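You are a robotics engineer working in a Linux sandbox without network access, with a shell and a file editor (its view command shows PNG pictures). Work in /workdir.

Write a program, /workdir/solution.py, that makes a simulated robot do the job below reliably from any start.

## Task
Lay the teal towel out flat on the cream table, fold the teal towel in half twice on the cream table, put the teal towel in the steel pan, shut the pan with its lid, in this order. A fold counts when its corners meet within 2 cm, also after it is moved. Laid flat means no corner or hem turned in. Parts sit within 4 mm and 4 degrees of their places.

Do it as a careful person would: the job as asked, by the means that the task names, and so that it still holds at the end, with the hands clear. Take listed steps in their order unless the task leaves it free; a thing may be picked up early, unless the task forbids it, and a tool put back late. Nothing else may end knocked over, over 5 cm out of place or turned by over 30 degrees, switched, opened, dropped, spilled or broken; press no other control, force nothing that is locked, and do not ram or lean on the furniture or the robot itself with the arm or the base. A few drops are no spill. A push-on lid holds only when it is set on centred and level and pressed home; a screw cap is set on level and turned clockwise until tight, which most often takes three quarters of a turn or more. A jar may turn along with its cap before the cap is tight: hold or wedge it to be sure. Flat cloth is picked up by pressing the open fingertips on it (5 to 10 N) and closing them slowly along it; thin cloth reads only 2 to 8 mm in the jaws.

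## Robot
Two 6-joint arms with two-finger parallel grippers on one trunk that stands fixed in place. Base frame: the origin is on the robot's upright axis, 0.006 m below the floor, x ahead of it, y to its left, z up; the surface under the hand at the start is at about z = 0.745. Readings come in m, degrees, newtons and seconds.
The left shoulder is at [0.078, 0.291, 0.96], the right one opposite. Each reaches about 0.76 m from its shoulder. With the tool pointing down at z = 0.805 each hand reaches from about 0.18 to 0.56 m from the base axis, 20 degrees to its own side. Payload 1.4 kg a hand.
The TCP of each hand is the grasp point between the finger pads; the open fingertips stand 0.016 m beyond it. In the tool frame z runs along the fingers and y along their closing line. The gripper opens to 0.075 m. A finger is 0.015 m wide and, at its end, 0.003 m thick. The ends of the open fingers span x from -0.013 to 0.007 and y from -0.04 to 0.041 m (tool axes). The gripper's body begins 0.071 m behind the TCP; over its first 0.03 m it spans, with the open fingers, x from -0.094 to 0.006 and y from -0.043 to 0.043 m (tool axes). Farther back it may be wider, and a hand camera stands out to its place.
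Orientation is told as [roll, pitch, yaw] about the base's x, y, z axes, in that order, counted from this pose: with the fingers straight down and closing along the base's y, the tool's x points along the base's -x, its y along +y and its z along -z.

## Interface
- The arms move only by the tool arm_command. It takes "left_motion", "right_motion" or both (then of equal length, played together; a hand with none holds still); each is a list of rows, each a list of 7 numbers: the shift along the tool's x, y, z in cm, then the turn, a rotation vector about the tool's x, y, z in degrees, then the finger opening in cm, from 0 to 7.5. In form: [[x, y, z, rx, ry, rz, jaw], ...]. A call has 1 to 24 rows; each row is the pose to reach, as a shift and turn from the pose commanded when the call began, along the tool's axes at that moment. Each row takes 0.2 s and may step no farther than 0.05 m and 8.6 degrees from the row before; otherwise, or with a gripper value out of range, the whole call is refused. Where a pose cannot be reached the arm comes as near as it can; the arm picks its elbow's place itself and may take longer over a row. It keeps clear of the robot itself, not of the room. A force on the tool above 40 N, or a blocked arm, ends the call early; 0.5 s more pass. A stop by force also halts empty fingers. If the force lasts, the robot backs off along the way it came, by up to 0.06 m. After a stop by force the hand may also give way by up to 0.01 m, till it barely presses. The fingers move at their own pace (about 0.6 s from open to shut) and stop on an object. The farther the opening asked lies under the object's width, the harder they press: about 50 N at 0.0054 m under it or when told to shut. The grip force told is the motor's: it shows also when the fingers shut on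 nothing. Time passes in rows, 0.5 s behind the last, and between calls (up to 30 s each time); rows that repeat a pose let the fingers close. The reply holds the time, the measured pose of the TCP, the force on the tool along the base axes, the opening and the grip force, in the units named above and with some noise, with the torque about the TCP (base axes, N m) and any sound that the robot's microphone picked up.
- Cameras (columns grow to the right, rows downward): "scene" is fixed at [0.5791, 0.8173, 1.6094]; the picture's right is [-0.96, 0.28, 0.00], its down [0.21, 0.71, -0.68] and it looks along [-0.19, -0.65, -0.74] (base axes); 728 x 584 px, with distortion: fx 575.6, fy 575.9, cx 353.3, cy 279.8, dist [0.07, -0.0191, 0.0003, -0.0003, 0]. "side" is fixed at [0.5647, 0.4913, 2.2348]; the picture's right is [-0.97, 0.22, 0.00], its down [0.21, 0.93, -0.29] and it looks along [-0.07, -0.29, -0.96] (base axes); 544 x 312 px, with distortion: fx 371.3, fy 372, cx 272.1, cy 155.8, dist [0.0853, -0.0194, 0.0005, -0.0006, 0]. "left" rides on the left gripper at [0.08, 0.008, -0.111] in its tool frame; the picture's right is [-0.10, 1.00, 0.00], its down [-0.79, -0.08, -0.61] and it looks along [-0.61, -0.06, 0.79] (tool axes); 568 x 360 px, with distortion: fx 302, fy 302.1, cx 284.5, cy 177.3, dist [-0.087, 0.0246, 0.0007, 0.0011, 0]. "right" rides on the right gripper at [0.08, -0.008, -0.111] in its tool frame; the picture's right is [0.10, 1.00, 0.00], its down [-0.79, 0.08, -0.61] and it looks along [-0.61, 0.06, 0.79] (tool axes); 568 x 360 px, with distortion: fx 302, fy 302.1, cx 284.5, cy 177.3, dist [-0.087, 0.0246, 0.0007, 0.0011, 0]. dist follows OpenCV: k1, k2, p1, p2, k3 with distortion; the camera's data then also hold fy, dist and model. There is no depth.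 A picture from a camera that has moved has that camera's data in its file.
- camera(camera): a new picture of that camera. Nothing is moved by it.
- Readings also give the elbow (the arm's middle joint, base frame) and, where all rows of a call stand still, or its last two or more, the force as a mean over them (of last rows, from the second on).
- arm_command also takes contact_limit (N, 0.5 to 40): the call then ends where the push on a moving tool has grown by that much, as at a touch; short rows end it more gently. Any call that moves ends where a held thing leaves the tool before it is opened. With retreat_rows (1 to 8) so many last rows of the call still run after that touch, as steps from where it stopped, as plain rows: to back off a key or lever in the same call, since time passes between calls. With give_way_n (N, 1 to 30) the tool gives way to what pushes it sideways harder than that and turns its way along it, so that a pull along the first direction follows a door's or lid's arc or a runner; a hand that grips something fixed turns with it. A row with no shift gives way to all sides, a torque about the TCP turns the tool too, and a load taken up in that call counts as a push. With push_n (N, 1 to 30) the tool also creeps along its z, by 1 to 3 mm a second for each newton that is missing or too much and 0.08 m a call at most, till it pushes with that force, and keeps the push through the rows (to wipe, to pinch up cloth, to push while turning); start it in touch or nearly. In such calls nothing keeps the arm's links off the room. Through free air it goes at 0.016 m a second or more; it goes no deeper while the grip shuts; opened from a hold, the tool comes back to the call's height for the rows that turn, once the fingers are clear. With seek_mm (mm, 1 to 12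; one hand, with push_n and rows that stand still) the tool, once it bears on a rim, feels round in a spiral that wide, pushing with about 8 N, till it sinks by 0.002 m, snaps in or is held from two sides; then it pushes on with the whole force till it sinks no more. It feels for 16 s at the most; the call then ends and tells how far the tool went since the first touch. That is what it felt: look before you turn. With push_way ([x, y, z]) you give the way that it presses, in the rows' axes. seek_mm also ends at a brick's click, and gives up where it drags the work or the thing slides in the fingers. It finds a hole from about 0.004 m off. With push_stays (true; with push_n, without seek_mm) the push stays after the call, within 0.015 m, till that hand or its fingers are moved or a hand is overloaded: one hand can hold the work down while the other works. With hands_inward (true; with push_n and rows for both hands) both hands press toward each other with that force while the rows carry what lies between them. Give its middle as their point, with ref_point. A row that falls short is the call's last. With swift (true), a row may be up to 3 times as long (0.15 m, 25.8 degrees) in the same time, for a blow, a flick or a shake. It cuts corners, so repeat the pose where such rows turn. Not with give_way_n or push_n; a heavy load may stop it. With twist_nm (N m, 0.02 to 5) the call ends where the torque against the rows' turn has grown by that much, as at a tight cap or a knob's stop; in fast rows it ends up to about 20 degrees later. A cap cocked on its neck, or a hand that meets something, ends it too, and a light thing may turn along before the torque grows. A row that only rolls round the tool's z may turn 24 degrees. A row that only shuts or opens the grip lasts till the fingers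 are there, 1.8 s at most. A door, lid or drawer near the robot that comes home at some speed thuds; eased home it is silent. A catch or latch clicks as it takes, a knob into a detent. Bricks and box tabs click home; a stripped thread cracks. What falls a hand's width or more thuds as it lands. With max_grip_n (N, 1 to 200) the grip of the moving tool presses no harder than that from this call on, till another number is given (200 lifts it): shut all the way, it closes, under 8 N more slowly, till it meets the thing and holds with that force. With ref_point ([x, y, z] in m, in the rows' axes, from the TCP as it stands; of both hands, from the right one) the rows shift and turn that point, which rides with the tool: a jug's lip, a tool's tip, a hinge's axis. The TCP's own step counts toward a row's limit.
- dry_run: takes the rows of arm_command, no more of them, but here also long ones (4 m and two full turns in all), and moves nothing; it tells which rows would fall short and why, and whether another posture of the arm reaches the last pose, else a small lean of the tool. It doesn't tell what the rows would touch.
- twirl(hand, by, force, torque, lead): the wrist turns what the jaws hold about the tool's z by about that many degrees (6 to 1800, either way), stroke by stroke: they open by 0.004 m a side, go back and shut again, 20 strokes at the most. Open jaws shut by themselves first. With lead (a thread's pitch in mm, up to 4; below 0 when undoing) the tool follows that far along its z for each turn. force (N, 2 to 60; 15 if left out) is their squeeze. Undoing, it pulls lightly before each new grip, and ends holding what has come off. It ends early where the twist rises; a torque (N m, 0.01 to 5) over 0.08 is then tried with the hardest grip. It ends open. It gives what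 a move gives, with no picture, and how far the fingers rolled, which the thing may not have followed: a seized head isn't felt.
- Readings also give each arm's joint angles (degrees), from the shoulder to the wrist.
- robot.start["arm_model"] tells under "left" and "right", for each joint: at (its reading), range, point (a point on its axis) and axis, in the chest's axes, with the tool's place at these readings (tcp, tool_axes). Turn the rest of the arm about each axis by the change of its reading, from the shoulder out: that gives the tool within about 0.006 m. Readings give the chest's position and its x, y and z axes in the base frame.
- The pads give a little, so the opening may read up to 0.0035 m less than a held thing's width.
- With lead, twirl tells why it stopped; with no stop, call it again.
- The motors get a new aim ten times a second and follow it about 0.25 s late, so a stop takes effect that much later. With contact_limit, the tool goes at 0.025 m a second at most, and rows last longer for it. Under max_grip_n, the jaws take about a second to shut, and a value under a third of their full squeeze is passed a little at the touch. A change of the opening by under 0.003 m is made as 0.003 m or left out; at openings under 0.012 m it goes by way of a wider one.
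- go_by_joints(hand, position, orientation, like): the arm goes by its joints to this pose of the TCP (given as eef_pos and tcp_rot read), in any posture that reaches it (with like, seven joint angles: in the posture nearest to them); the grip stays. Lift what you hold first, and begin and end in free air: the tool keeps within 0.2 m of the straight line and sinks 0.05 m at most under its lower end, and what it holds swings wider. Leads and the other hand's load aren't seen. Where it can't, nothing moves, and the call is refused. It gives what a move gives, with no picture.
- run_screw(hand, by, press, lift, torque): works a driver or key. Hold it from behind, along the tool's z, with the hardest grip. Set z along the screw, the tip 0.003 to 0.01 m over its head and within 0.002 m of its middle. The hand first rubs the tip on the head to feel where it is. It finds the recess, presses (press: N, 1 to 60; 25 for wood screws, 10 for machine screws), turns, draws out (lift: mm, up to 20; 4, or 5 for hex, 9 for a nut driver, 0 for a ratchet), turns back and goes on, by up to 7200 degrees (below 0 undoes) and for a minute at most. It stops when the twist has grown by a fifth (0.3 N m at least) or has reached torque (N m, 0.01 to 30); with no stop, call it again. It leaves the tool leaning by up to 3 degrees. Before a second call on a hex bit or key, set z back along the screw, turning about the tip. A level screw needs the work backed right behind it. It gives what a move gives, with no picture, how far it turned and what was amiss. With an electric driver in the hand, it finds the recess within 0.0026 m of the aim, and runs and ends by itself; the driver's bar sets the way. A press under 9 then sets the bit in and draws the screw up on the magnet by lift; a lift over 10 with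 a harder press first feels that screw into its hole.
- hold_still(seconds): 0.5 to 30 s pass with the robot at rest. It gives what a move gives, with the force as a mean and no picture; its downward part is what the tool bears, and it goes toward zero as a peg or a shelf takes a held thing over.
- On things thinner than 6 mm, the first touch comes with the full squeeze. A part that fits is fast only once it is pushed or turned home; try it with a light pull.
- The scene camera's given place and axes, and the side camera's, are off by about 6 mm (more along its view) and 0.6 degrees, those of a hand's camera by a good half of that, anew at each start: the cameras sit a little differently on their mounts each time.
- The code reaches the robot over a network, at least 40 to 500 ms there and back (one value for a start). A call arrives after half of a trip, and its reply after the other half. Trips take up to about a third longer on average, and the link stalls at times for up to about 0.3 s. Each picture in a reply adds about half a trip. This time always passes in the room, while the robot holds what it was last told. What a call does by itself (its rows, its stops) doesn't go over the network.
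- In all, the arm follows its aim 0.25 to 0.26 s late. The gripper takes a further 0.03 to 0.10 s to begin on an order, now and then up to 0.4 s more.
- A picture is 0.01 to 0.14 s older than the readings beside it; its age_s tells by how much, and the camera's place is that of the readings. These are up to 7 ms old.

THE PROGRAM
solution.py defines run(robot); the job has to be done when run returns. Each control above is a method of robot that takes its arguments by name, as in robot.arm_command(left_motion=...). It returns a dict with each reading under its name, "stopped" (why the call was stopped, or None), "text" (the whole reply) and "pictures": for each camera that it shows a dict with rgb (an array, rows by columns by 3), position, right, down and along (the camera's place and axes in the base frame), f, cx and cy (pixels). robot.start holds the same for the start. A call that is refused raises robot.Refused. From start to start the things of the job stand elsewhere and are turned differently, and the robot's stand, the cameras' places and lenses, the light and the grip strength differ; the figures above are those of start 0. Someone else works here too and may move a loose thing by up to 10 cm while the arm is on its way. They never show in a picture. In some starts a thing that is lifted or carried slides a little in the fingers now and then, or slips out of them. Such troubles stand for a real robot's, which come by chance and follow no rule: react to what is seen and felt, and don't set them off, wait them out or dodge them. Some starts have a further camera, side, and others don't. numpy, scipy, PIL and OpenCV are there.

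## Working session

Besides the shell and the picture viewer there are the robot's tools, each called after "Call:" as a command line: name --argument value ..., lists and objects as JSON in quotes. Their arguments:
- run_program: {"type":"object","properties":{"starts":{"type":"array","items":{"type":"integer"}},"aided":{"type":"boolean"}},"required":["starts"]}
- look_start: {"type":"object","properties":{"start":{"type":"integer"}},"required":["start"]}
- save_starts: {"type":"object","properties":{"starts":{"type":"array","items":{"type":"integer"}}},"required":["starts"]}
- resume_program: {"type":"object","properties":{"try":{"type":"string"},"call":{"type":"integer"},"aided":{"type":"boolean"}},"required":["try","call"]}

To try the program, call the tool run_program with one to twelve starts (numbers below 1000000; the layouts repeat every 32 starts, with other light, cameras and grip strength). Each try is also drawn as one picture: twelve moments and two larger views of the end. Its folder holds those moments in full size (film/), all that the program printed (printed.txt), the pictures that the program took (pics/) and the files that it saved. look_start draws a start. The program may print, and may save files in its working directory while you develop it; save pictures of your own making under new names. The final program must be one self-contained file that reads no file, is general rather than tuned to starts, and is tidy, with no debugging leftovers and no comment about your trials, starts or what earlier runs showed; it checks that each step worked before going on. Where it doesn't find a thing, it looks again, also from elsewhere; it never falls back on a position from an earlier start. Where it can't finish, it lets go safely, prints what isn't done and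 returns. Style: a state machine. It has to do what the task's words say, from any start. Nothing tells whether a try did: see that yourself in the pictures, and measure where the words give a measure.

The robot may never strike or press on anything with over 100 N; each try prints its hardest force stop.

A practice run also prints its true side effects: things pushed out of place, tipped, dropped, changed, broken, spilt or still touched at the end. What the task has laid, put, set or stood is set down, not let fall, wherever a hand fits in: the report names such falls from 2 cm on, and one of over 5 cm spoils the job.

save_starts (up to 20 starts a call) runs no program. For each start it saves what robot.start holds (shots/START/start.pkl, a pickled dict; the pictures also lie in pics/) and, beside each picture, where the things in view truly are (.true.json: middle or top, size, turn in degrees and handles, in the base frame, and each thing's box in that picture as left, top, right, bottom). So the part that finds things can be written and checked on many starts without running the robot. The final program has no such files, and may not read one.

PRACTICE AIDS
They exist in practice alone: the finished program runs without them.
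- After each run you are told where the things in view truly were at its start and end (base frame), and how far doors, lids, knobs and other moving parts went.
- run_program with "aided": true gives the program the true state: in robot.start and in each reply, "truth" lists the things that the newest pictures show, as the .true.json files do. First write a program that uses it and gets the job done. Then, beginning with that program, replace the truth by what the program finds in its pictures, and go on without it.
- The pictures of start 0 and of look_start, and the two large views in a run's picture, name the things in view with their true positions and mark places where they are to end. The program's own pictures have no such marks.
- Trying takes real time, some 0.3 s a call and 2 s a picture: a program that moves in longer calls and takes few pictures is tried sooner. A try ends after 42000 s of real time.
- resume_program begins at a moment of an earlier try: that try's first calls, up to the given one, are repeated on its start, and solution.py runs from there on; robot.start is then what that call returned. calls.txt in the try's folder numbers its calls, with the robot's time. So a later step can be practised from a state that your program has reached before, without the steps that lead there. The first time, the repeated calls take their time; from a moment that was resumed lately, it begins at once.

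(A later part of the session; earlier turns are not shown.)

```bash
cd /workdir; wc -l src/*.py; cat src/00_head.py src/80_job.py
```

```text
    24 src/00_head.py
   198 src/10_geometry.py
    94 src/20_camera.py
   208 src/30_rigid.py
    62 src/32_table.py
   119 src/35_outline.py
    48 src/37_stack.py
    90 src/40_calibration.py
   236 src/50_body.py
   215 src/60_world.py
   251 src/70_cloth.py
   288 src/75_lid.py
   533 src/80_job.py
  2366 total
"""Spread a towel, fold it twice, lay it in a pan and shut the pan with its lid.

The job is a state machine (class Job, at the end). Every state looks before it acts, and the
state after it checks the result. Lengths are in metres, in the base frame; angles are in
radians unless a name or a comment says degrees.
"""
import itertools
from collections import Counter
from contextlib import suppress
from dataclasses import dataclass
from enum import Enum, auto
from functools import cached_property

import cv2
import numpy as np
from scipy import ndimage
from scipy.optimize import least_squares
from scipy.spatial.transform import Rotation

HANDS = ("left", "right")
OTHER = {"left": "right", "right": "left"}
SIDE = {"left": 1.0, "right": -1.0}
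DEG = np.pi / 180
UP = np.array([0.0, 0.0, 1.0])


# ---------------------------------------------------------------- the job

class State(Enum):
    CALIBRATE = auto()
    CLEAR_SITE = auto()
    INSPECT = auto()
    GRAB = auto()
    TAKE_TAIL = auto()
    HAND_OVER = auto()
    STRETCH = auto()
    TAKE_FLAP = auto()
    TAKE_HEM = auto()
    LAY_OUT = auto()
    SMOOTH = auto()
    FOLD_ONCE = auto()
    FOLD_AGAIN = auto()
    CHECK_FOLD = auto()
    STOW = auto()
    CHECK_PAN = auto()
    FETCH_LID = auto()
    SHUT_PAN = auto()
    CHECK_LID = auto()
    FREE_LID = auto()
    RECOVER = auto()
    GIVE_UP = auto()
    DONE = auto()


class Job:
    """The state machine. Each state is the method of its name, which gives the next state."""

    MOST_VISITS, MOST_SECONDS = 120, 7000
    MOST_OFFSET, MOST_SPREAD = 0.0145, 0.018  # between corners, after the first and after the second fold
    LEAST_HANG, DIAGONAL_HANG = 0.27, 0.445

    def __init__(self, robot):
        self.body = Body(robot)
        self.scene = Scene(self.body)
        self.hands = Hands(self.body, self.scene)
        self.lid = Lid(self.body, self.scene, self.hands)
        self.state = State.CALIBRATE
        self.visits = Counter()
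        self.failures = []        # the states that have failed, in their order
        self.site = None          # where the towel is worked on
        self.shape = None         # the towel as it was last inspected
        self.folds = 0            # how many folds it should have
        self.holder = None        # the hand that has held it longer
        self.hang = 0.0           # how far it hung from that hand
        self.tails = 0            # how many lowest corners were taken since it was picked up
        self.hems = []            # the long sides by which it has been laid out: 1 the far one, -1 the near one
        self.end = -1             # at which end the four corners were brought together: 1 the left one, -1 the right one
        self.laid = None          # the place of the twice folded towel; its x axis points to the side with the hems
        self.missed = []          # where the towel was last tried to be picked up
        self.smoothed = self.stowed = False

    def run(self):
        while self.state is not State.DONE:
            self.visits[self.state] += 1
            if self.visits[self.state] > self.MOST_VISITS or self.body.readings["t"] > self.MOST_SECONDS + 1000 * self.stowed:
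                self.state = State.GIVE_UP
            try:
                self.state = getattr(self, self.state.name.lower())()
            except StepFailed as failure:
                print(f"{self.state.name}: {failure}")
                self.failures.append(self.state)
                self.state = State.RECOVER

    # ---- helpers

    def both(self, *steps, aside=0.0):
        """Ways for both hands from steps of (x on the site, height, span between the hands), no farther than they reach."""
        def places(x, height, span):
            pair = {hand: self.site.to_base([x, aside + SIDE[hand] * span / 2, height]) for hand in HANDS}
            too_far = x > -0.1 and any(length(pair[hand] - SHOULDER[hand]) > 0.71 for hand in HANDS)
            return places(x - 0.01, height, span) if too_far else pair

        return {hand: np.array([places(*step)[hand] for step in steps]) for hand in HANDS}

    def pointing(self, degrees):
        """Yaws that make held corners point outward, by that angle from straight ahead."""
        return {hand: self.site.yaw + SIDE[hand] * degrees * DEG + self.hands.corner_yaw[hand] for hand in HANDS}

    def outline(self, pictures, height, whole=False):
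        return Outline(pictures, self.scene.table_z + height, self.site.p, 0.65, whole)

    def pair_middle(self, hand, corner, out, side, radius=0.05):
        """The outer of two corners that the first fold has brought together, and how far inward of it their middle is."""
        scene = self.scene
        above = Stack(scene.close_view(hand, corner), scene.table_z + 0.008, corner, out, side, radius)
        offset, picture = np.ptp(above.corners() @ side), scene.low_view(hand, above.corner, out)
        low = picture and np.ptp(Stack(picture, scene.table_z + 0.003, above.corner, out, side).sticking_out(0.15, 0.8) @ side)
        dbg_pair(above.corner, out, side, offset, low)
        offset = max(offset, low or 0.0)
        if offset > self.MOST_OFFSET:
            self.folds = 0
            raise StepFailed("the corners of the first fold don't meet")
        return above.corner, offset / 2

    def corners_meet(self, shape):
        """Whether all layers of the twice folded towel end together, at its open corner and beside its last crease."""
        def spread_at(end):
            corner = shape.corners[1, end]
            picture = self.scene.close_view(self.scene.nearer_hand(corner), corner)
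            value = spread(Stack(picture, self.scene.table_z + 0.018, corner, end * shape.along, shape.across).corners())
            dbg_stack(value, shape, end)
            return value

        return spread_at(self.end) < self.MOST_SPREAD and spread_at(-self.end) < 0.024

    def begin_anew(self):
        self.folds, self.hems = 0, []
        return State.INSPECT

    @staticmethod
    def stowing_grips(end):
        return [EndGrip("right", end, 4, lean * DEG) for lean in (0, 6, -6, 12, -12, 20)]

    def hanging_length(self, hand):
        """How far the towel hangs down from a hand, as the other hand sees it; the scene camera adds depth."""
        body, tip, other = self.body, self.body.tip(hand), OTHER[hand]
        body.travel({other: np.r_[bearing(tip - SHOULDER[other]), WATCHING]}, JAW_OPEN)
        body.wait(1.0)
        pictures, grid = [body.look(name) for name in ("scene", other)], plan_grid(tip, 0, 0.12, 0.008)
        depth = (grid - tip[:2]) @ unit((tip - pictures[1].camera.p)[:2])
        for drop in np.arange(0.52, 0.15, -0.005):
            afar, close = (sample(p.towel, p.project(at_height(grid, tip[2] - drop))) > 0 for p in pictures)
            if np.sum(close & (afar & (depth < 0.06) | (np.abs(depth + 0.03) < 0.01))) >= 4:
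                dbg("hang", mm(drop), mm(tip - true_corners()[true_corners()[:, 2].argmin()]))
                return max(drop, self.LEAST_HANG)
        return self.LEAST_HANG

    # ---- states: getting ready

    def calibrate(self):
        self.scene.calibrate()
        return State.CLEAR_SITE

    def clear_site(self):
        """Choose where to work, and move the lid aside if it is in the way."""
        scene = self.scene
        picture = scene.overview((scene.places["lid"].p + scene.places["pan"].p) / 2)
        self.site = choose_site(scene.table, scene.places["pan"])
        move = self.lid.plan_parking(self.site, self.outline([picture], 0.025, whole=True))
        if move is None:
            return State.INSPECT
        self.lid.shift(move)
        return State.CLEAR_SITE

    def inspect(self):
        """See how the towel lies, and decide from that what comes next."""
        scene, site = self.scene, self.site
        pictures = [scene.overview(site.p)]
        if self.folds < 2:
            pictures += [scene.view(hand, site.to_base([-0.03, SIDE[hand] * 0.14, 0]), 0.4) for hand in HANDS]
        else:
            pictures += [scene.view("right", self.laid.p, 0.4)]
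        beside = scene.places["pan"] if self.folds or self.hems else None
        self.shape = shape = Shape(scene.survey(pictures, CLOTH / 2 * 2 ** self.folds, site.p, beside), site.yaw)
        dbg_shape(shape)
        self.folds = next((folds for folds in range(self.folds, 0, -1) if shape.is_neat(folds)), 0)
        if self.folds:
            return State.FOLD_AGAIN if self.folds == 1 else State.CHECK_FOLD
        if length(choose_site(scene.table, scene.places["pan"]).p - site.p) > 0.025:
            return State.CLEAR_SITE
        if abs(shape.yaw - site.yaw) < 20 * DEG:
            if not self.smoothed and shape.outline.area > 0.112 and min(shape.widths) < 0.285:
                return State.SMOOTH
            if shape.is_neat(0):
                return State.FOLD_ONCE
        return State.TAKE_HEM if abs(shape.yaw - site.yaw) < 45 * DEG and shape.open_hem(self.hems) else State.GRAB

    # ---- states: spreading the towel

    def grab(self):
        """Pinch the heap where it sticks out and a hand gets at it easily; failing that, anywhere."""
        outline, hands = self.shape.outline, self.hands
        tips = [outline.tip(heading(angle)) for angle in np.arange(0, 360, 30) * DEG]
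        inner = [(spot, None) for spot in outline.cells[::len(outline.cells) // 40 + 1] if outline.angle_at(spot, 0.025) > 6]

        def cost(option):
            hand, (spot, out) = option
            crowding = max(0.0, 0.06 - abs(outside(self.scene.places["pan"], OUTER_HALF, spot)))
            overhang = max(0.0, outside(self.scene.table, TABLE_HALF, spot) + 0.02)
            return (0.1 * outline.angle_at(spot) + (out is None) + abs(length(spot - SHOULDER[hand][:2]) - 0.36)
                    + 5 * (crowding + overhang + max(0.0, 0.26 - spot[0]))
                    + 0.6 * sum(length(spot - tried) < 0.05 for tried in self.missed))

        for hand, (spot, out) in sorted(itertools.product(HANDS, tips + inner), key=cost):
            if hands.gets_at(hand, spot if out is None else spot - 0.04 * out):
                self.missed.append(spot)
                self.body.travel({OTHER[hand]: rest_posture(OTHER[hand], 10 * DEG)})
                if out is None:
                    hands.pinch_spot(hand, spot)
                else:
                    hands.pinch_tip(hand, spot, out)
                self.holder, self.tails, self.missed, self.hems = hand, 0, [], []
                return State.TAKE_TAIL
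        raise StepFailed("the towel is out of reach")

    def take_tail(self):
        """Let the towel hang, trail its lowest corner out on the table, and pinch that with the other hand."""
        body, hands, site, hand, other = self.body, self.hands, self.site, self.holder, OTHER[self.holder]
        side, shoulder = SIDE[hand], SHOULDER[hand][:2]
        homeward = np.clip(-side * site.p[1] - 0.03, 0, 0.12)
        start, end = site.to_base([[-0.04, side * (y + homeward), 0] for y in (-0.17, 0.2)])[:, :2]
        start = shoulder + (start - shoulder) * min(1.0, 0.6 / length(start - shoulder))
        way, middle = unit(end - start), 0.65 * start + 0.35 * end
        hands.carry({hand: [body.tip(hand) + UP * 0.05] + [at_height(middle, site.p[2] + z) for z in (0.36, 0.57)]},
                    0.5, self.pointing(135))
        self.hang = self.hanging_length(hand)
        body.travel({other: rest_posture(other, 15 * DEG)})
        travel = np.linspace(0, length(end - start), 4)
        heights = np.sqrt(np.maximum((self.hang + np.array([0.04, -0.03, -0.035, -0.035])) ** 2 - travel ** 2, 0.12 ** 2))
        path = np.column_stack([start + travel[:, None] * way, site.p[2] + heights])
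        hands.carry({hand: np.vstack([path, at_height(end, site.p[2] + min(heights[-1], 0.19))])}, 0.6)

        def tail():
            return self.outline([self.scene.view(other, start + 0.08 * way, 0.33)], CLOTH, whole=True).tip(-way)

        self.tails += 1
        if self.hang > self.DIAGONAL_HANG or self.tails > 1:
            tip, out = tail()
            if length(tip - end) > 0.27:
                hands.pinch_lone_tip(other, tip, out)
                return State.STRETCH
        hands.carry({hand: [at_height(end + 0.02 * way, site.p[2] + 0.035)]})
        hands.let_go({hand: UP * 0.12})
        body.travel({hand: rest_posture(hand, 15 * DEG)}, JAW_OPEN)
        hands.pinch_lone_tip(other, *tail())
        self.holder = other
        return State.TAKE_TAIL

    def hand_over(self):
        """Go on with the corner just taken, and give up the older grip."""
        old, new = self.holder, OTHER[self.holder]
        side = SIDE[old]
        self.hands.carry({new: self.site.to_base([[-0.04, -side * 0.05, 0.36]]),
                          old: self.site.to_base([[-0.04, side * 0.15, 0.36 - 0.4 * self.hang]])}, yaws=self.pointing(135))
        self.hands.let_go({old: self.site.axes @ [0, side * 0.09, 0.03]})
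        self.body.travel({old: rest_posture(old, 10 * DEG)}, JAW_OPEN)
        self.holder = new
        return State.TAKE_TAIL

    def stretch(self):
        """Pull the towel taut between the hands: the span tells whether they hold opposite corners."""
        self.hands.carry(self.both((-0.06, 0.28, 0.3), (-0.11, 0.3, 0.36)), yaws=self.pointing(110))
        span = self.hands.tighten(0.55)
        dbg("span", span)
        if span > 0.465:
            return State.TAKE_FLAP
        return State.HAND_OVER if self.tails < 5 else State.RECOVER

    def take_flap(self):
        """Lay the towel down along its diagonal, and move one hand to the corner of the half that lies on top."""
        body, site = self.body, self.site
        span = length(body.tip("left") - body.tip("right"))
        self.hands.carry(self.both((-0.13, 0.25, span), (-0.03, 0.18, span), (0.14, 0.04, span)))
        pictures = [body.look(name) for name in HANDS + ("scene",)]
        outline, ends = self.outline(pictures, CLOTH), {hand: body.tip(hand)[:2] for hand in HANDS}
        along = unit(ends["left"] - ends["right"])
        outs = {hand: unit(leftward(along) + SIDE[hand] * 0.25 * along) for hand in HANDS}
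        tips = {hand: sum(ends.values()) / 2 + 0.185 * leftward(along) + SIDE[hand] * 0.097 * along for hand in HANDS}
        for hand in HANDS:
            with suppress(StepFailed):
                corner = outline.corner(outs[hand], tips[hand], 0.08)
                if np.all(length(outline.cut_off - corner) > 0.012):
                    tips[hand] = corner

        def contrast(hand):
            way = unit(ends[OTHER[hand]] - SIDE[hand] * 0.03 * along - tips[hand])
            return sum(hem_contrast(p, site.p[2] + 1.5 * CLOTH, tips[hand] + 0.14 * way, tips[hand] + 0.24 * way) for p in pictures)

        hand = max(HANDS, key=contrast)
        dbg("contrast", np.array([contrast(h) for h in HANDS], float))
        self.hands.let_go({hand: site.axes @ [0, SIDE[hand] * 0.03, 0.1]})
        self.hands.pinch_tip(hand, tips[hand], outs[hand])
        self.hems = [-1]
        return State.LAY_OUT

    def take_hem(self):
        """Pinch both corners of a long side that lies open."""
        hem = self.shape.open_hem(self.hems)
        self.hems.append(hem)
        for hand in HANDS:
            out = unit(hem * self.shape.across + SIDE[hand] * self.shape.along)
            self.hands.pinch_tip(hand, self.shape.corners[hem, SIDE[hand]], out)
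        return State.LAY_OUT

    def lay_out(self):
        """Let the towel hang from a long side, draw it out over the table, and smooth the held corners."""
        hands, hem = self.hands, self.hems[-1]
        hands.carry(self.both((0, 0.2, 0.31), (0.03 - 0.14 * hem, 0.34, 0.33)), 0.6, self.pointing(90 - 45 * hem))
        span = hands.tighten(0.47)
        dbg("span", span)
        if not 0.33 < span < 0.43:
            raise StepFailed("the hands don't hold a long side")
        steps = ((-0.21, 0.3), (-0.2, 0.26), (-0.12, 0.23), (-0.02, 0.185), (0.075, 0.1), (0.15, 0.02))
        hands.carry(self.both(*[(0.035 + x * hem, height, span) for x, height in steps]), 0.5)
        hands.put_down({hand: (self.site.axes @ [hem * 0.03, SIDE[hand] * 0.025, 0])[:2] for hand in HANDS})
        self.smoothed = False
        return State.INSPECT

    def smooth(self):
        """Draw the corners of one long side outward, which takes the last ridges out."""
        shape = self.shape
        side = 1 if self.site.from_base(at_height(shape.centre, 0))[0] < 0.01 else -1
        self.hands.smooth({hand: shape.corners[side, SIDE[hand]] - 0.022 * (side * shape.across + SIDE[hand] * shape.along) for hand in HANDS},
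                          {hand: 0.035 * side * shape.across + 0.012 * SIDE[hand] * shape.along for hand in HANDS})
        self.smoothed = True
        return State.INSPECT

    # ---- states: folding

    def fold_once(self):
        """Lift the towel by the middles of its short sides, so that it hangs doubled, and draw it down on the table."""
        body, hands, site, corners = self.body, self.hands, self.site, self.shape.corners
        for hand in HANDS:
            hands.pinch_middle(hand, corners[-1, SIDE[hand]], corners[1, SIDE[hand]])
        span = length(body.tip("left") - body.tip("right"))
        room = {name: outside(place, OUTER_HALF, border(site.p, site.yaw, TOWEL_HALF)).min()
                for name, place in self.scene.places.items()}
        aside = -max(0.0, min(0.065 - room["lid"], room["pan"] - 0.012)) if site.p[1] > -0.05 else max(0.0, room["lid"] - 0.01)
        hands.carry(self.both((0.02, 0.12, span), (0.07, 0.2, span), aside=aside), 0.5,
                    {hand: site.yaw - SIDE[hand] * np.pi / 2 for hand in HANDS})
        span = hands.tighten(0.46)
        # While the hems land, the fingers point ahead; else the upper layer, on the inside of the bend, comes out longer.
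        steps = np.array([(0.14, 0.17, 80), (0.13, 0.14, 80), (0.06, 0.112, 80), (0.01, 0.075, 65), (-0.04, 0.035, 45), (-0.09, 0.02, 28)])
        nearer = np.clip(site.p[0] - 0.415, 0, 0.05)
        hands.carry(self.both(*[(x - nearer, height, span) for x, height, _ in steps], aside=aside), 0.4,
                    tipping=np.outer(steps[:, 2] * DEG, -site.axes[:, 1]))
        body.move({hand: [(None, 0.025), (None, 0.04)] + [(body.aimed_pose(hand).shifted(site.axes @ [x, SIDE[hand] * 0.005, z]), 0.04)
                                                          for x, z in ((-0.008, 0.02), (-0.008, 0.05), (0.02, 0.12))] for hand in HANDS}, 0.4)
        self.folds = 1
        return State.INSPECT

    def plan_second_fold(self):
        """The grip, how far it drags the towel so that the hands can work at the other end, and its tilt there."""
        hands, corners, options = self.hands, self.shape.corners, []
        for hand, lean in itertools.product(HANDS, (0, 6, -6, 12, 20)):
            grip = EndGrip(hand, int(SIDE[hand]), 2, lean * DEG)
            out = unit(corners[1, grip.end] - corners[1, -grip.end])
            inward = grip.end * leftward(out)
            if hands.can_take(grip, corners[1, grip.end] + inward * grip.from_corner, out):
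                for drag in np.arange(0.03, 0.36, 0.01):
                    corner = corners[1, -grip.end] + out * drag
                    crease = corner + out * TOWEL_HALF[1] + np.outer(np.linspace(0, TOWEL_HALF[0], 8), inward)
                    room = min(outside(place, OUTER_HALF, crease).min() for place in self.scene.places.values())
                    cost = 1.5 * abs(lean) + 600 * max(0.0, 0.012 - room) + 10 * drag
                    options += [(cost + (tilt + 40) ** 2 / 35, grip, out, inward, corner, tilt) for tilt in range(-40, -9, 5)]
        for _, grip, out, inward, corner, tilt in sorted(options, key=lambda option: option[0]):
            if hands.can_lay(grip, corner + inward * grip.from_corner - 0.005 * out, 0.024, bearing(out), tilt) and any(
                    hands.can_take(stowing, corner + inward * stowing.from_corner + 0.01 * out, -out)
                    for stowing in self.stowing_grips(-grip.end)):
                return grip, out, corner, tilt
        raise StepFailed("the towel lies out of reach for the second fold")

    def fold_again(self):
        """Lay one end of the doubled towel on the other, which the free hand watches."""
        body, scene, hands, corners = self.body, self.scene, self.hands, self.shape.corners
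        grip, out, target, tilt = self.plan_second_fold()
        hand, other, inward, angle = grip.hand, OTHER[grip.hand], grip.end * leftward(out), bearing(out)

        def lower_corner(near):
            return self.outline([scene.without_walls(body.look(other))], 1.5 * CLOTH).corner(-out - inward, near, 0.11)

        corner, upper_middle = self.pair_middle(hand, corners[1, grip.end], out, -inward)
        scene.view(other, corners[1, -grip.end] + 0.03 * out, 0.3)
        corner, edge = hands.take_end(grip, corner, out)
        dbg_held(hand, out)
        # How far the other end follows a short pull tells how deep the fingers hold the towel.
        before, start = lower_corner(corners[1, -grip.end]), body.tip(hand)[:2]
        taut = (start + out * 0.04, 0.02, angle, grip.TILT)
        hands.carry_end(grip, [(start, 0.025, angle, grip.TILT), taut], 0.5)
        depth = (edge + lower_corner(before) - before - body.tip(hand)[:2]) @ out
        dbg("fold2", hand, round(grip.lean / DEG), tilt, mm(target), "depth", mm(depth), "aside", mm((start - corner) @ inward), "open", body.opening(hand))
        if not 0.01 < depth < 0.0215:
            hands.drop_end(hand, out)
            raise StepFailed("the fingers hold too much or too little of the end")
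        top = (target + inward * grip.from_corner + out * 0.3, 0.21, angle, 0)
        hands.carry_end(grip, [taut, (0.7 * taut[0] + 0.3 * top[0], 0.11, angle, 20), top], 0.5)
        target, lower_middle = self.pair_middle(other, target, -out, -inward, 0.11)
        body.travel({other: rest_posture(other, 10 * DEG)})
        goal = target + inward * ((start - corner) @ inward + lower_middle - upper_middle + 0.002) + out * (depth - 0.013)
        hands.carry_end(grip, [top] + [(goal + out * way, height, angle, share * tilt) for way, height, share in
                                       ((0.128, 0.14, 0.6), (0.048, 0.07, 1), (0.013, 0.04, 1), (0, 0.024, 1))], 0.4)
        dbg_held(hand, out)
        hands.release(hand, -out, ((0, 0.01), (0, 0.01), (0.02, 0.014), (0.025, 0.08)), 0.03)
        self.folds, self.end = 2, -grip.end
        self.laid = level_pose(target + TOWEL_HALF / 2 @ [inward, out], scene.table_z, bearing(-inward))
        return State.INSPECT

    def check_fold(self):
        return State.STOW if self.corners_meet(self.shape) else self.begin_anew()

    # ---- states: the pan

    def plan_stowing(self, pan):
        """The grip as it is over the pan, the towel's place in the pan, and the steps that lay it there.

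        The towel hangs from near its corner, so it is drawn down along its diagonal.
        """
        easiest = bearing(pan.p - SHOULDER["right"]) + self.end * 17 * DEG
        options = itertools.product(range(-20, 41, 5), range(0, 41, 10), easiest + wrap(pan.yaw + np.array([0, np.pi]) - easiest))
        for lean, tilt, yaw in sorted(options, key=lambda o: abs(o[0]) + 0.7 * abs(o[1] - 30) + abs(o[2] - easiest)):
            grip, place = EndGrip("right", self.end, 4, lean * DEG), level_pose(pan.p, pan.p[2], yaw)
            last = 0.052 - 0.0006 * (30 - tilt)
            steps = [(place.to_base([x, self.end * y, 0])[:2], height, yaw + self.end * 73 * DEG, slope) for x, y, height, slope in
                     ((0, -0.05, 0.32, 0), (-0.026, -0.127, 0.235, -25), (-0.007, -0.085, 0.175, -25),
                      (0.029, 0, 0.09, tilt / 2), (0.05, last, 0.03, tilt))]
            if self.hands.can_lay(grip, *steps[-1]):
                with suppress(StepFailed):
                    self.hands.end_poses(grip, steps)
                    return grip, place, steps
        raise StepFailed("the hand finds no way into the pan")

    def stow(self):
        """Carry the folded towel by its open end, and lay it down along the pan."""
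        body, hands, corner, out = self.body, self.hands, self.shape.corners[1, self.end], self.end * self.shape.along
        body.travel({"left": rest_posture("left", 30 * DEG)})
        grip, place, steps = self.plan_stowing(self.scene.find("pan"))
        takes = [take for take in self.stowing_grips(self.end) if hands.can_take(take, corner - self.shape.across * take.from_corner, out)]
        if not takes:
            raise StepFailed("the folded towel lies out of reach")
        dbg("stow", takes[0].lean / DEG, grip.lean / DEG, steps[-1][3], round(place.yaw / DEG))
        hands.take_end(takes[0], corner, out)
        dbg_end("up", bearing(out))
        start, first = body.tip("right")[:2], bearing(out)
        lifted = (start - 0.02 * out, 0.3, first, 12)
        hands.carry_end(takes[0], [(start, 0.025, first, grip.TILT), (lifted[0], 0.12, first, 22), lifted, steps[0]], 0.5)
        if self.scene.has_moved("pan"):
            grip, place, steps = self.plan_stowing(self.scene.places["pan"])
        hands.carry_end(grip, steps, 0.5)
        hands.release("right", heading(steps[-1][2]), ((0, 0), (0.012, 0), (0.024, 0.012), (0.03, 0.06)), 0.04)
        dbg_end("laid", place.yaw + self.end * np.pi / 2)
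        self.laid = place
        return State.CHECK_PAN

    def check_pan(self):
        """All of the towel has to lie inside the pan, still folded."""
        scene = self.scene
        pan = scene.find("pan")
        pictures = [scene.without_walls(scene.view("right", pan.p + self.laid.axes[:, 0] * x, 0.42)) for x in (-0.05, 0.06)]
        shape = Shape(self.outline(pictures, 2 * CLOTH), self.laid.yaw)
        dbg_shape(shape)
        dbg("inpan", mm(self.laid.from_base(at_height(shape.centre, 0))[:2] * [1, self.end]), round(wrap(shape.yaw - self.laid.yaw) / DEG) * self.end, len(shape.outline.cut_off))
        self.stowed = outside(pan, OUTER_HALF, shape.outline.cells).max() < 0 and 0.024 < shape.outline.area < 0.038 and self.corners_meet(shape)
        return State.FETCH_LID if self.stowed else self.begin_anew()

    def fetch_lid(self):
        """Bring the lid to where one hand can take it to the pan with ease."""
        self.scene.find("lid")
        direct = self.lid.plan_to_pan()
        if direct and (direct.cost < 0.8 or direct.hand == self.scene.nearer_hand(direct.goal.p)):
            return State.SHUT_PAN
        self.lid.shift(self.lid.plan_relay())
        return State.FETCH_LID

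    def shut_pan(self):
        self.body.travel({"left": rest_posture("left", 30 * DEG)})
        self.scene.find("pan")
        move = self.lid.plan_to_pan()
        if move is None:
            return State.FETCH_LID
        self.lid.shut(move)
        return State.CHECK_LID

    def check_lid(self):
        """The lid was felt to sink home; see that it has stayed there, and take the hands clear."""
        knob = self.lid.knob_over_pan()
        dbg_final()
        if knob is not None and length((knob - self.scene.places["pan"].p)[:2]) > 0.025:
            return State.FREE_LID
        for hand in HANDS:
            self.body.draw_in(hand)
        return State.DONE

    def free_lid(self):
        """If the lid has come to lie on the pan without being seated, take it back to the table."""
        knob = None if self.lid.lies_on_table() else self.lid.knob_over_pan()
        if knob is not None:
            pan = self.scene.places["pan"].p
            self.lid.take_off(knob, pan + 0.39 * unit(at_height([0.4, 0.1] - pan[:2], 0)))
        return State.FETCH_LID

    # ---- states: when something went wrong

    def recover(self):
        """Put down what is held, draw the arms in, and go on from what has been done so far."""
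        self.free_hands()
        if self.scene.table is None:
            return State.CALIBRATE
        if self.stowed:
            return State.FREE_LID
        if len(self.failures) > 2 and len(set(self.failures[-3:])) == 1:
            self.folds = 0
        return State.CLEAR_SITE if self.folds == 0 else State.INSPECT

    def give_up(self):
        self.free_hands()
        steps = ("lay the towel out flat and fold it", "fold it again", "put it in the pan", "shut the pan")
        print("Not done: " + "; ".join(steps[self.folds + self.stowed:]))
        return State.DONE

    def free_hands(self):
        """First the empty hands, so that they are out of the way of the others."""
        body = self.body
        holding = [hand for hand in HANDS if body.holds(hand)]
        self.withdraw([hand for hand in HANDS if hand not in holding])
        with suppress(StepFailed):
            if holding and body.opening(holding[0]) > Lid.KNOB_WIDTHS[0]:
                self.lid.put_back(holding[0])
            elif holding:
                self.put_back(holding)
        self.withdraw(holding)

    def withdraw(self, hands):
        for hand in hands:
            with suppress(StepFailed):
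                self.hands.let_go({hand: UP * max(0.01, self.scene.table_z + 0.16 - self.body.tip(hand)[2])})
        for hand in hands:
            self.body.draw_in(hand)

    def put_back(self, holding):
        """Lay the towel down on the site."""
        ways = self.both(*(((0, 0.45, -0.2), (0, 0.03, 0.26)) if len(holding) == 1 else
                           ((-0.02, 0.3, 0.24), (0.02, 0.03, 0.24))))
        self.hands.carry({hand: np.vstack([self.body.tip(hand) + UP * 0.05, ways[hand]]) for hand in holding}, 0.5)


def run(robot):
    Job(robot).run()
```

```bash
cd /workdir; cat src/70_cloth.py
```

```text
# ---------------------------------------------------------------- handling cloth

def finger_pose(point, axes, out, jaw):
    """The pose that has the tip of the finger on the side out at the point."""
    return tip_pose(point, axes).shifted(-axes[:, 1] * np.sign(axes[:2, 1] @ out) * (jaw / 2 + 0.003))


@dataclass
class EndGrip:
    """A grip across an end (1 the left one, -1 the right one) of a folded towel, near its open corner."""
    hand: str
    end: int
    layers: int
    lean: float

    TILT = 28

    @property
    def from_corner(self):
        return 0.048 if self.layers == 2 else 0.024

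    def is_full(self, opening):
        """Whether the fingers hold all layers, and none of them doubled."""
        return 0.0032 < opening < 0.0055 if self.layers == 2 else 0.0083 < opening < 0.017

    def axes(self, out_angle, tilt):
        """For an end that points that way; tilt (degrees) points the fingers into the towel."""
        return tool_axes(out_angle - self.end * np.pi / 2, self.lean, -self.end * tilt * DEG)

    def closing(self, edge, out, z):
        """The poses through which the outer finger sweeps the table while the fingers close."""
        first_tilt = self.TILT if self.layers == 2 else 12
        return [finger_pose(at_height(edge + out * beyond, z), self.axes(bearing(out), tilt), out, jaw)
                for beyond, tilt, jaw in np.linspace((0.012, first_tilt, JAW_OPEN), (-0.032, self.TILT, 0.0), 9)]


class Hands:
    """Pinching, carrying and letting go of cloth."""

    PINCH_JAW, HOVER, SQUEEZE = 0.045, 0.09, 40
    FIRM, THICK = 0.0022, 0.0068  # openings: of a sure pinch, of a wad

    def __init__(self, body, scene):
        self.body, self.scene = body, scene
        self.corner_yaw = dict.fromkeys(HANDS, np.pi)  # each hand's yaw, from the way in which its corner points

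    def fits(self, hand, pose, jaw):
        return (all(self.body.reaches(hand, pose.shifted(UP * rise)) for rise in (-0.015, 0.04))
                and self.scene.gap_to_things(pose, jaw) > 0.006)

    def grip_pose(self, hand, spot, yaw, freedom=90):
        """A pose with both fingertips on the spot, as near to that yaw, or else to its opposite, as can be."""
        point = at_height(spot, self.scene.floor(spot))
        options = itertools.product((0, 180), range(-freedom, freedom + 1, 15), range(-32, 41, 4))
        for flip, swerve, lean in sorted(options, key=lambda o: 0.1 * o[0] + abs(o[1]) + 2.5 * abs(o[2])):
            pose = tip_pose(point, tool_axes(yaw + (flip + swerve) * DEG, lean * DEG))
            if self.fits(hand, pose, self.PINCH_JAW) and all(
                    self.body.has_room(hand, pose.shifted(-back * pose.axes[:, 2])) for back in (0, self.HOVER)):
                return pose
        raise StepFailed("a part of the towel is out of reach")

    def gets_at(self, hand, spot):
        point, yaw = at_height(spot, self.scene.floor(spot)), bearing(spot - SHOULDER[hand][:2])
        return any(self.fits(hand, tip_pose(point, tool_axes(yaw, lean * DEG)), self.PINCH_JAW) for lean in range(-32, 41, 8))

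    def hover(self, hand, grip, height=CLOTH):
        """Bring the open hand over a grip, and see the towel from there."""
        spot = grip.to_base(TIP)
        self.body.go_to(hand, grip.shifted(-self.HOVER * grip.axes[:, 2]), JAW_OPEN)
        return Outline([self.body.look(hand)], spot[2] + height - CLOTH / 2, spot, 0.3)

    def press(self, hand, poses, jaw, force=8):
        """Press the open fingertips on the table, shut them slowly while going through the poses, and rise a little."""
        body, grip = self.body, poses[0]
        push = {"push_way": (-grip.axes[2]).tolist(), "max_grip_n": self.SQUEEZE}
        body.go_to(hand, grip.shifted(UP * 0.04), jaw)
        body.sink(hand, grip, jaw, (0.025, 0.016, 0.008, 0.0))
        body.play({hand: [(None, jaw)] * 4}, push_n=force, **push)
        offset = body.aimed_pose(hand).p - grip.p
        rows = [(pose.shifted(offset), opening) for pose, opening in zip(poses, np.linspace(jaw, 0, len(poses)))][1:]
        for _ in range(3):
            if body.play({hand: rows}, push_n=force + 6, **push):  # more, so that they don't ride up
                break
            rows = [(None, body.opening(hand) / 2), (None, 0.0), (None, 0.0)]
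        self.ease_off(hand, poses[-1].p[2] + 0.025)

    def pinch(self, hand, grip):
        self.press(hand, [grip] * 9, self.PINCH_JAW)
        return self.body.opening(hand) > self.FIRM

    def ease_off(self, hand, z, jaw=0.0):
        """Rise from a press, which has moved the aim down by an unknown way."""
        body = self.body
        goal = Pose(at_height(body.pose(hand).p, z), body.aimed_pose(hand).axes)
        body.aim[hand] = Pose(at_height(body.aim[hand].p, body.read_pose(hand).p[2] - 0.015), body.aim[hand].axes)
        for _ in range(3):
            body.move({hand: [(goal, jaw)]}, 0.4)
            if body.pose(hand).p[2] > z - 0.008:
                break

    def carrying_pose(self, hand, point, yaw, tip_over):
        """As near to that yaw as the wrist turns, and higher than the point if a thing is in the way."""
        radial = bearing(point - SHOULDER[hand])
        axes = turn(tip_over) @ tool_axes(radial + np.clip(wrap(yaw - radial), -100 * DEG, 100 * DEG))
        for rise in np.arange(0, 0.1, 0.01):
            pose = self.body.reaching_pose(hand, point + UP * rise, axes)
            if self.scene.gap_to_things(pose, 0.05) > 0.008:
                break
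        return pose

    def carry(self, ways, speed=0.7, yaws=None, tipping=None):
        """Take the fingertips through points, turning each hand to its yaw by the end.

        The hands are upright, unless tipping gives a rotation vector for each point.
        """
        body, paths = self.body, {}
        for hand, way in ways.items():
            points = refined(np.vstack([body.aimed_pose(hand).to_base(TIP), way]))
            tips = np.zeros_like(points) if tipping is None else refined(np.vstack([np.zeros(3), tipping]))
            radial = bearing(points[[0, -1]] - SHOULDER[hand])
            ends = np.array([body.yaw(hand), body.yaw(hand) if yaws is None else yaws[hand]])
            turning = np.linspace(*(radial + wrap(ends - radial)), len(points) + 1)[1:]
            paths[hand] = [self.carrying_pose(hand, *step) for step in zip(points, turning, tips)]
        self.guide(paths, speed)

    def end_poses(self, grip, steps):
        """The poses for steps of (place, height, way in which the gripped end points, tilt in degrees)."""
        rows = refined(np.array([np.r_[xy, self.scene.table_z + height, angle, tilt] for xy, height, angle, tilt in steps]))
        return [self.body.reaching_pose(grip.hand, row[:3], grip.axes(*row[3:])) for row in rows]

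    def carry_end(self, grip, steps, speed):
        self.guide({grip.hand: self.end_poses(grip, steps)}, speed)

    def guide(self, paths, speed):
        """Go through poses without losing what is held."""
        held = [hand for hand in HANDS if self.body.holds(hand)]
        done = self.body.move({hand: [(pose, None) for pose in paths[hand]] for hand in paths}, speed)
        if not all(self.body.holds(hand) for hand in held):
            raise StepFailed("something slipped out of the fingers")
        if not done:
            raise StepFailed("an arm was held up")

    def tighten(self, most):
        """Part the hands until the towel between them holds them back; gives the span that keeps it just taut."""
        body = self.body
        while True:
            aimed = body.aimed_pose("left").to_base(TIP) - body.aimed_pose("right").to_base(TIP)
            span = length(body.tip("left") - body.tip("right"))
            if length(aimed) > min(most, span + 0.02):
                return span + 0.008
            parted = body.play({hand: [(body.aimed_pose(hand).shifted(SIDE[hand] * 0.007 * unit(aimed)), None)] for hand in HANDS})
            if not parted or not all(map(body.holds, HANDS)):
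                raise StepFailed("the towel slipped")

    def let_go(self, aways, jaw=0.05):
        """Open these hands and take each away by its shift."""
        body = self.body
        body.move({hand: [(None, jaw / 2), (None, jaw), (body.aimed_pose(hand).shifted(away / 3), jaw)]
                   for hand, away in aways.items()}, 0.4)
        self.carry({hand: [body.tip(hand) + away * 2 / 3] for hand, away in aways.items()})

    def put_down(self, strokes, first_jaw=0.0, last_jaw=PINCH_JAW):
        """Lower the fingertips onto the cloth, open them there while each hand makes its stroke, and rise."""
        body, paths = self.body, {}
        for hand, stroke in strokes.items():
            pose = body.aimed_pose(hand)
            sunk = self.scene.floor(body.tip(hand)) - 0.003 - pose.to_base(TIP)[2]
            paths[hand] = [(pose, None)]
            for share in np.linspace(0, 1, 7):
                step, jaw = pose.shifted(at_height(share * stroke, sunk)), np.interp(share, (0, 0.7), (first_jaw, last_jaw))
                paths[hand].append((step if self.scene.gap_to_things(step, jaw) > 0.003 else paths[hand][-1][0], jaw))
        body.play(paths, 0.4)
        body.move({hand: [(path[-1][0].shifted(UP * rise), None) for rise in (0.02, 0.1)] for hand, path in paths.items()}, 0.6)

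    def pinch_spot(self, hand, spot):
        grip = self.grip_pose(hand, spot, bearing(spot - SHOULDER[hand][:2]))
        self.hover(hand, grip)
        if not self.pinch(hand, grip):
            raise StepFailed("the fingers didn't get hold of the towel")

    def pinch_tip(self, hand, tip, out):
        """Pinch a corner that sticks out, looking again from just above it; gives the corner as last seen."""
        for inset, twist in ((0.04, 0), (0.047, 0), (0.04, 45), (0.045, 90)):
            for _ in range(3):
                seen = tip
                tip, out = self.hover(hand, self.grip_pose(hand, tip - out * inset, bearing(-out))).tip(out, tip)
                if length(tip - seen) < 0.02:
                    break
            if self.pinch(hand, self.grip_pose(hand, tip - out * inset, bearing(-out) + twist * DEG)):
                self.corner_yaw[hand] = self.body.yaw(hand) - bearing(out)
                return tip, out
        raise StepFailed("the fingers didn't get hold of a corner")

    def pinch_lone_tip(self, hand, tip, out):
        """As pinch_tip; if other layers come with the corner, draw it out from under them and pinch it anew."""
        tip, out = self.pinch_tip(hand, tip, out)
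        if self.body.opening(hand) > self.THICK:
            self.put_down({hand: 0.03 * out}, 0.03)
            tip, out = self.hover(hand, self.grip_pose(hand, tip - 0.02 * out, bearing(-out))).tip(out, tip)
            self.smooth({hand: tip - 0.014 * out}, {hand: 0.05 * out})
            self.pinch_tip(hand, tip + 0.03 * out, out)

    def pinch_middle(self, hand, near, far):
        """Pinch the hem halfway between two corners."""
        along = unit(far - near)
        out = SIDE[hand] * leftward(along)
        for inset in (0.017, 0.022):
            outline = self.hover(hand, self.grip_pose(hand, (near + far) / 2 - inset * out, bearing(-out), 0))
            near, far = outline.corner(out - along, near), outline.corner(out + along, far)
            spot = outline.edge(out, (near + far) / 2 + 0.0025 * along) - inset * out
            if self.pinch(hand, self.grip_pose(hand, spot, bearing(-out), 0)):
                return
        raise StepFailed("the fingers didn't get hold of a hem")

    def smooth(self, spots, strokes):
        """Set the fingertips on these spots of the towel and draw them along."""
        for hand, spot in spots.items():
            grip = self.grip_pose(hand, spot, bearing(spot - SHOULDER[hand][:2]))
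            self.body.go_to(hand, grip.shifted(UP * 0.04), 0.01)
        self.put_down(strokes, 0.01, 0.01)

    def can_take(self, grip, edge, out):
        return all(self.fits(grip.hand, pose, JAW_OPEN) for pose in grip.closing(edge, out, self.scene.table_z)[::8])

    def can_lay(self, grip, place, height, angle, tilt):
        return self.fits(grip.hand, tip_pose(at_height(place, self.scene.table_z + height), grip.axes(angle, tilt)), 0.04)

    def take_end(self, grip, corner, out):
        """Close the fingers across an end, one under all layers and one on top; gives the corner and the edge as seen."""
        body, hand, inward = self.body, grip.hand, grip.end * leftward(out)
        spot = at_height(corner + inward * grip.from_corner, self.scene.table_z)
        outline = self.hover(hand, tip_pose(spot, grip.axes(bearing(out), 0)), grip.layers * CLOTH * 0.7)
        corner = outline.corner(out - inward, corner)
        edge = outline.edge(out, corner + inward * grip.from_corner)
        self.press(hand, grip.closing(edge, out, spot[2]), JAW_OPEN, 6)
        dbg("took", grip.layers, body.opening(hand))
        if not grip.is_full(body.opening(hand)):
            self.drop_end(hand, out)
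            raise StepFailed("the fingers didn't get hold of all layers")
        return corner, edge

    def drop_end(self, hand, out):
        self.let_go({hand: at_height(0.045 * out, 0.06)})

    def release(self, hand, way, steps, jaw):
        """Open the fingers, and take them through steps of (distance that way, rise)."""
        pose = self.body.aimed_pose(hand)
        self.body.move({hand: [(pose.shifted(at_height(ahead * way, rise)), jaw) for ahead, rise in steps]}, 0.25)
        self.carry({hand: [self.body.tip(hand) + UP * 0.05]})
```

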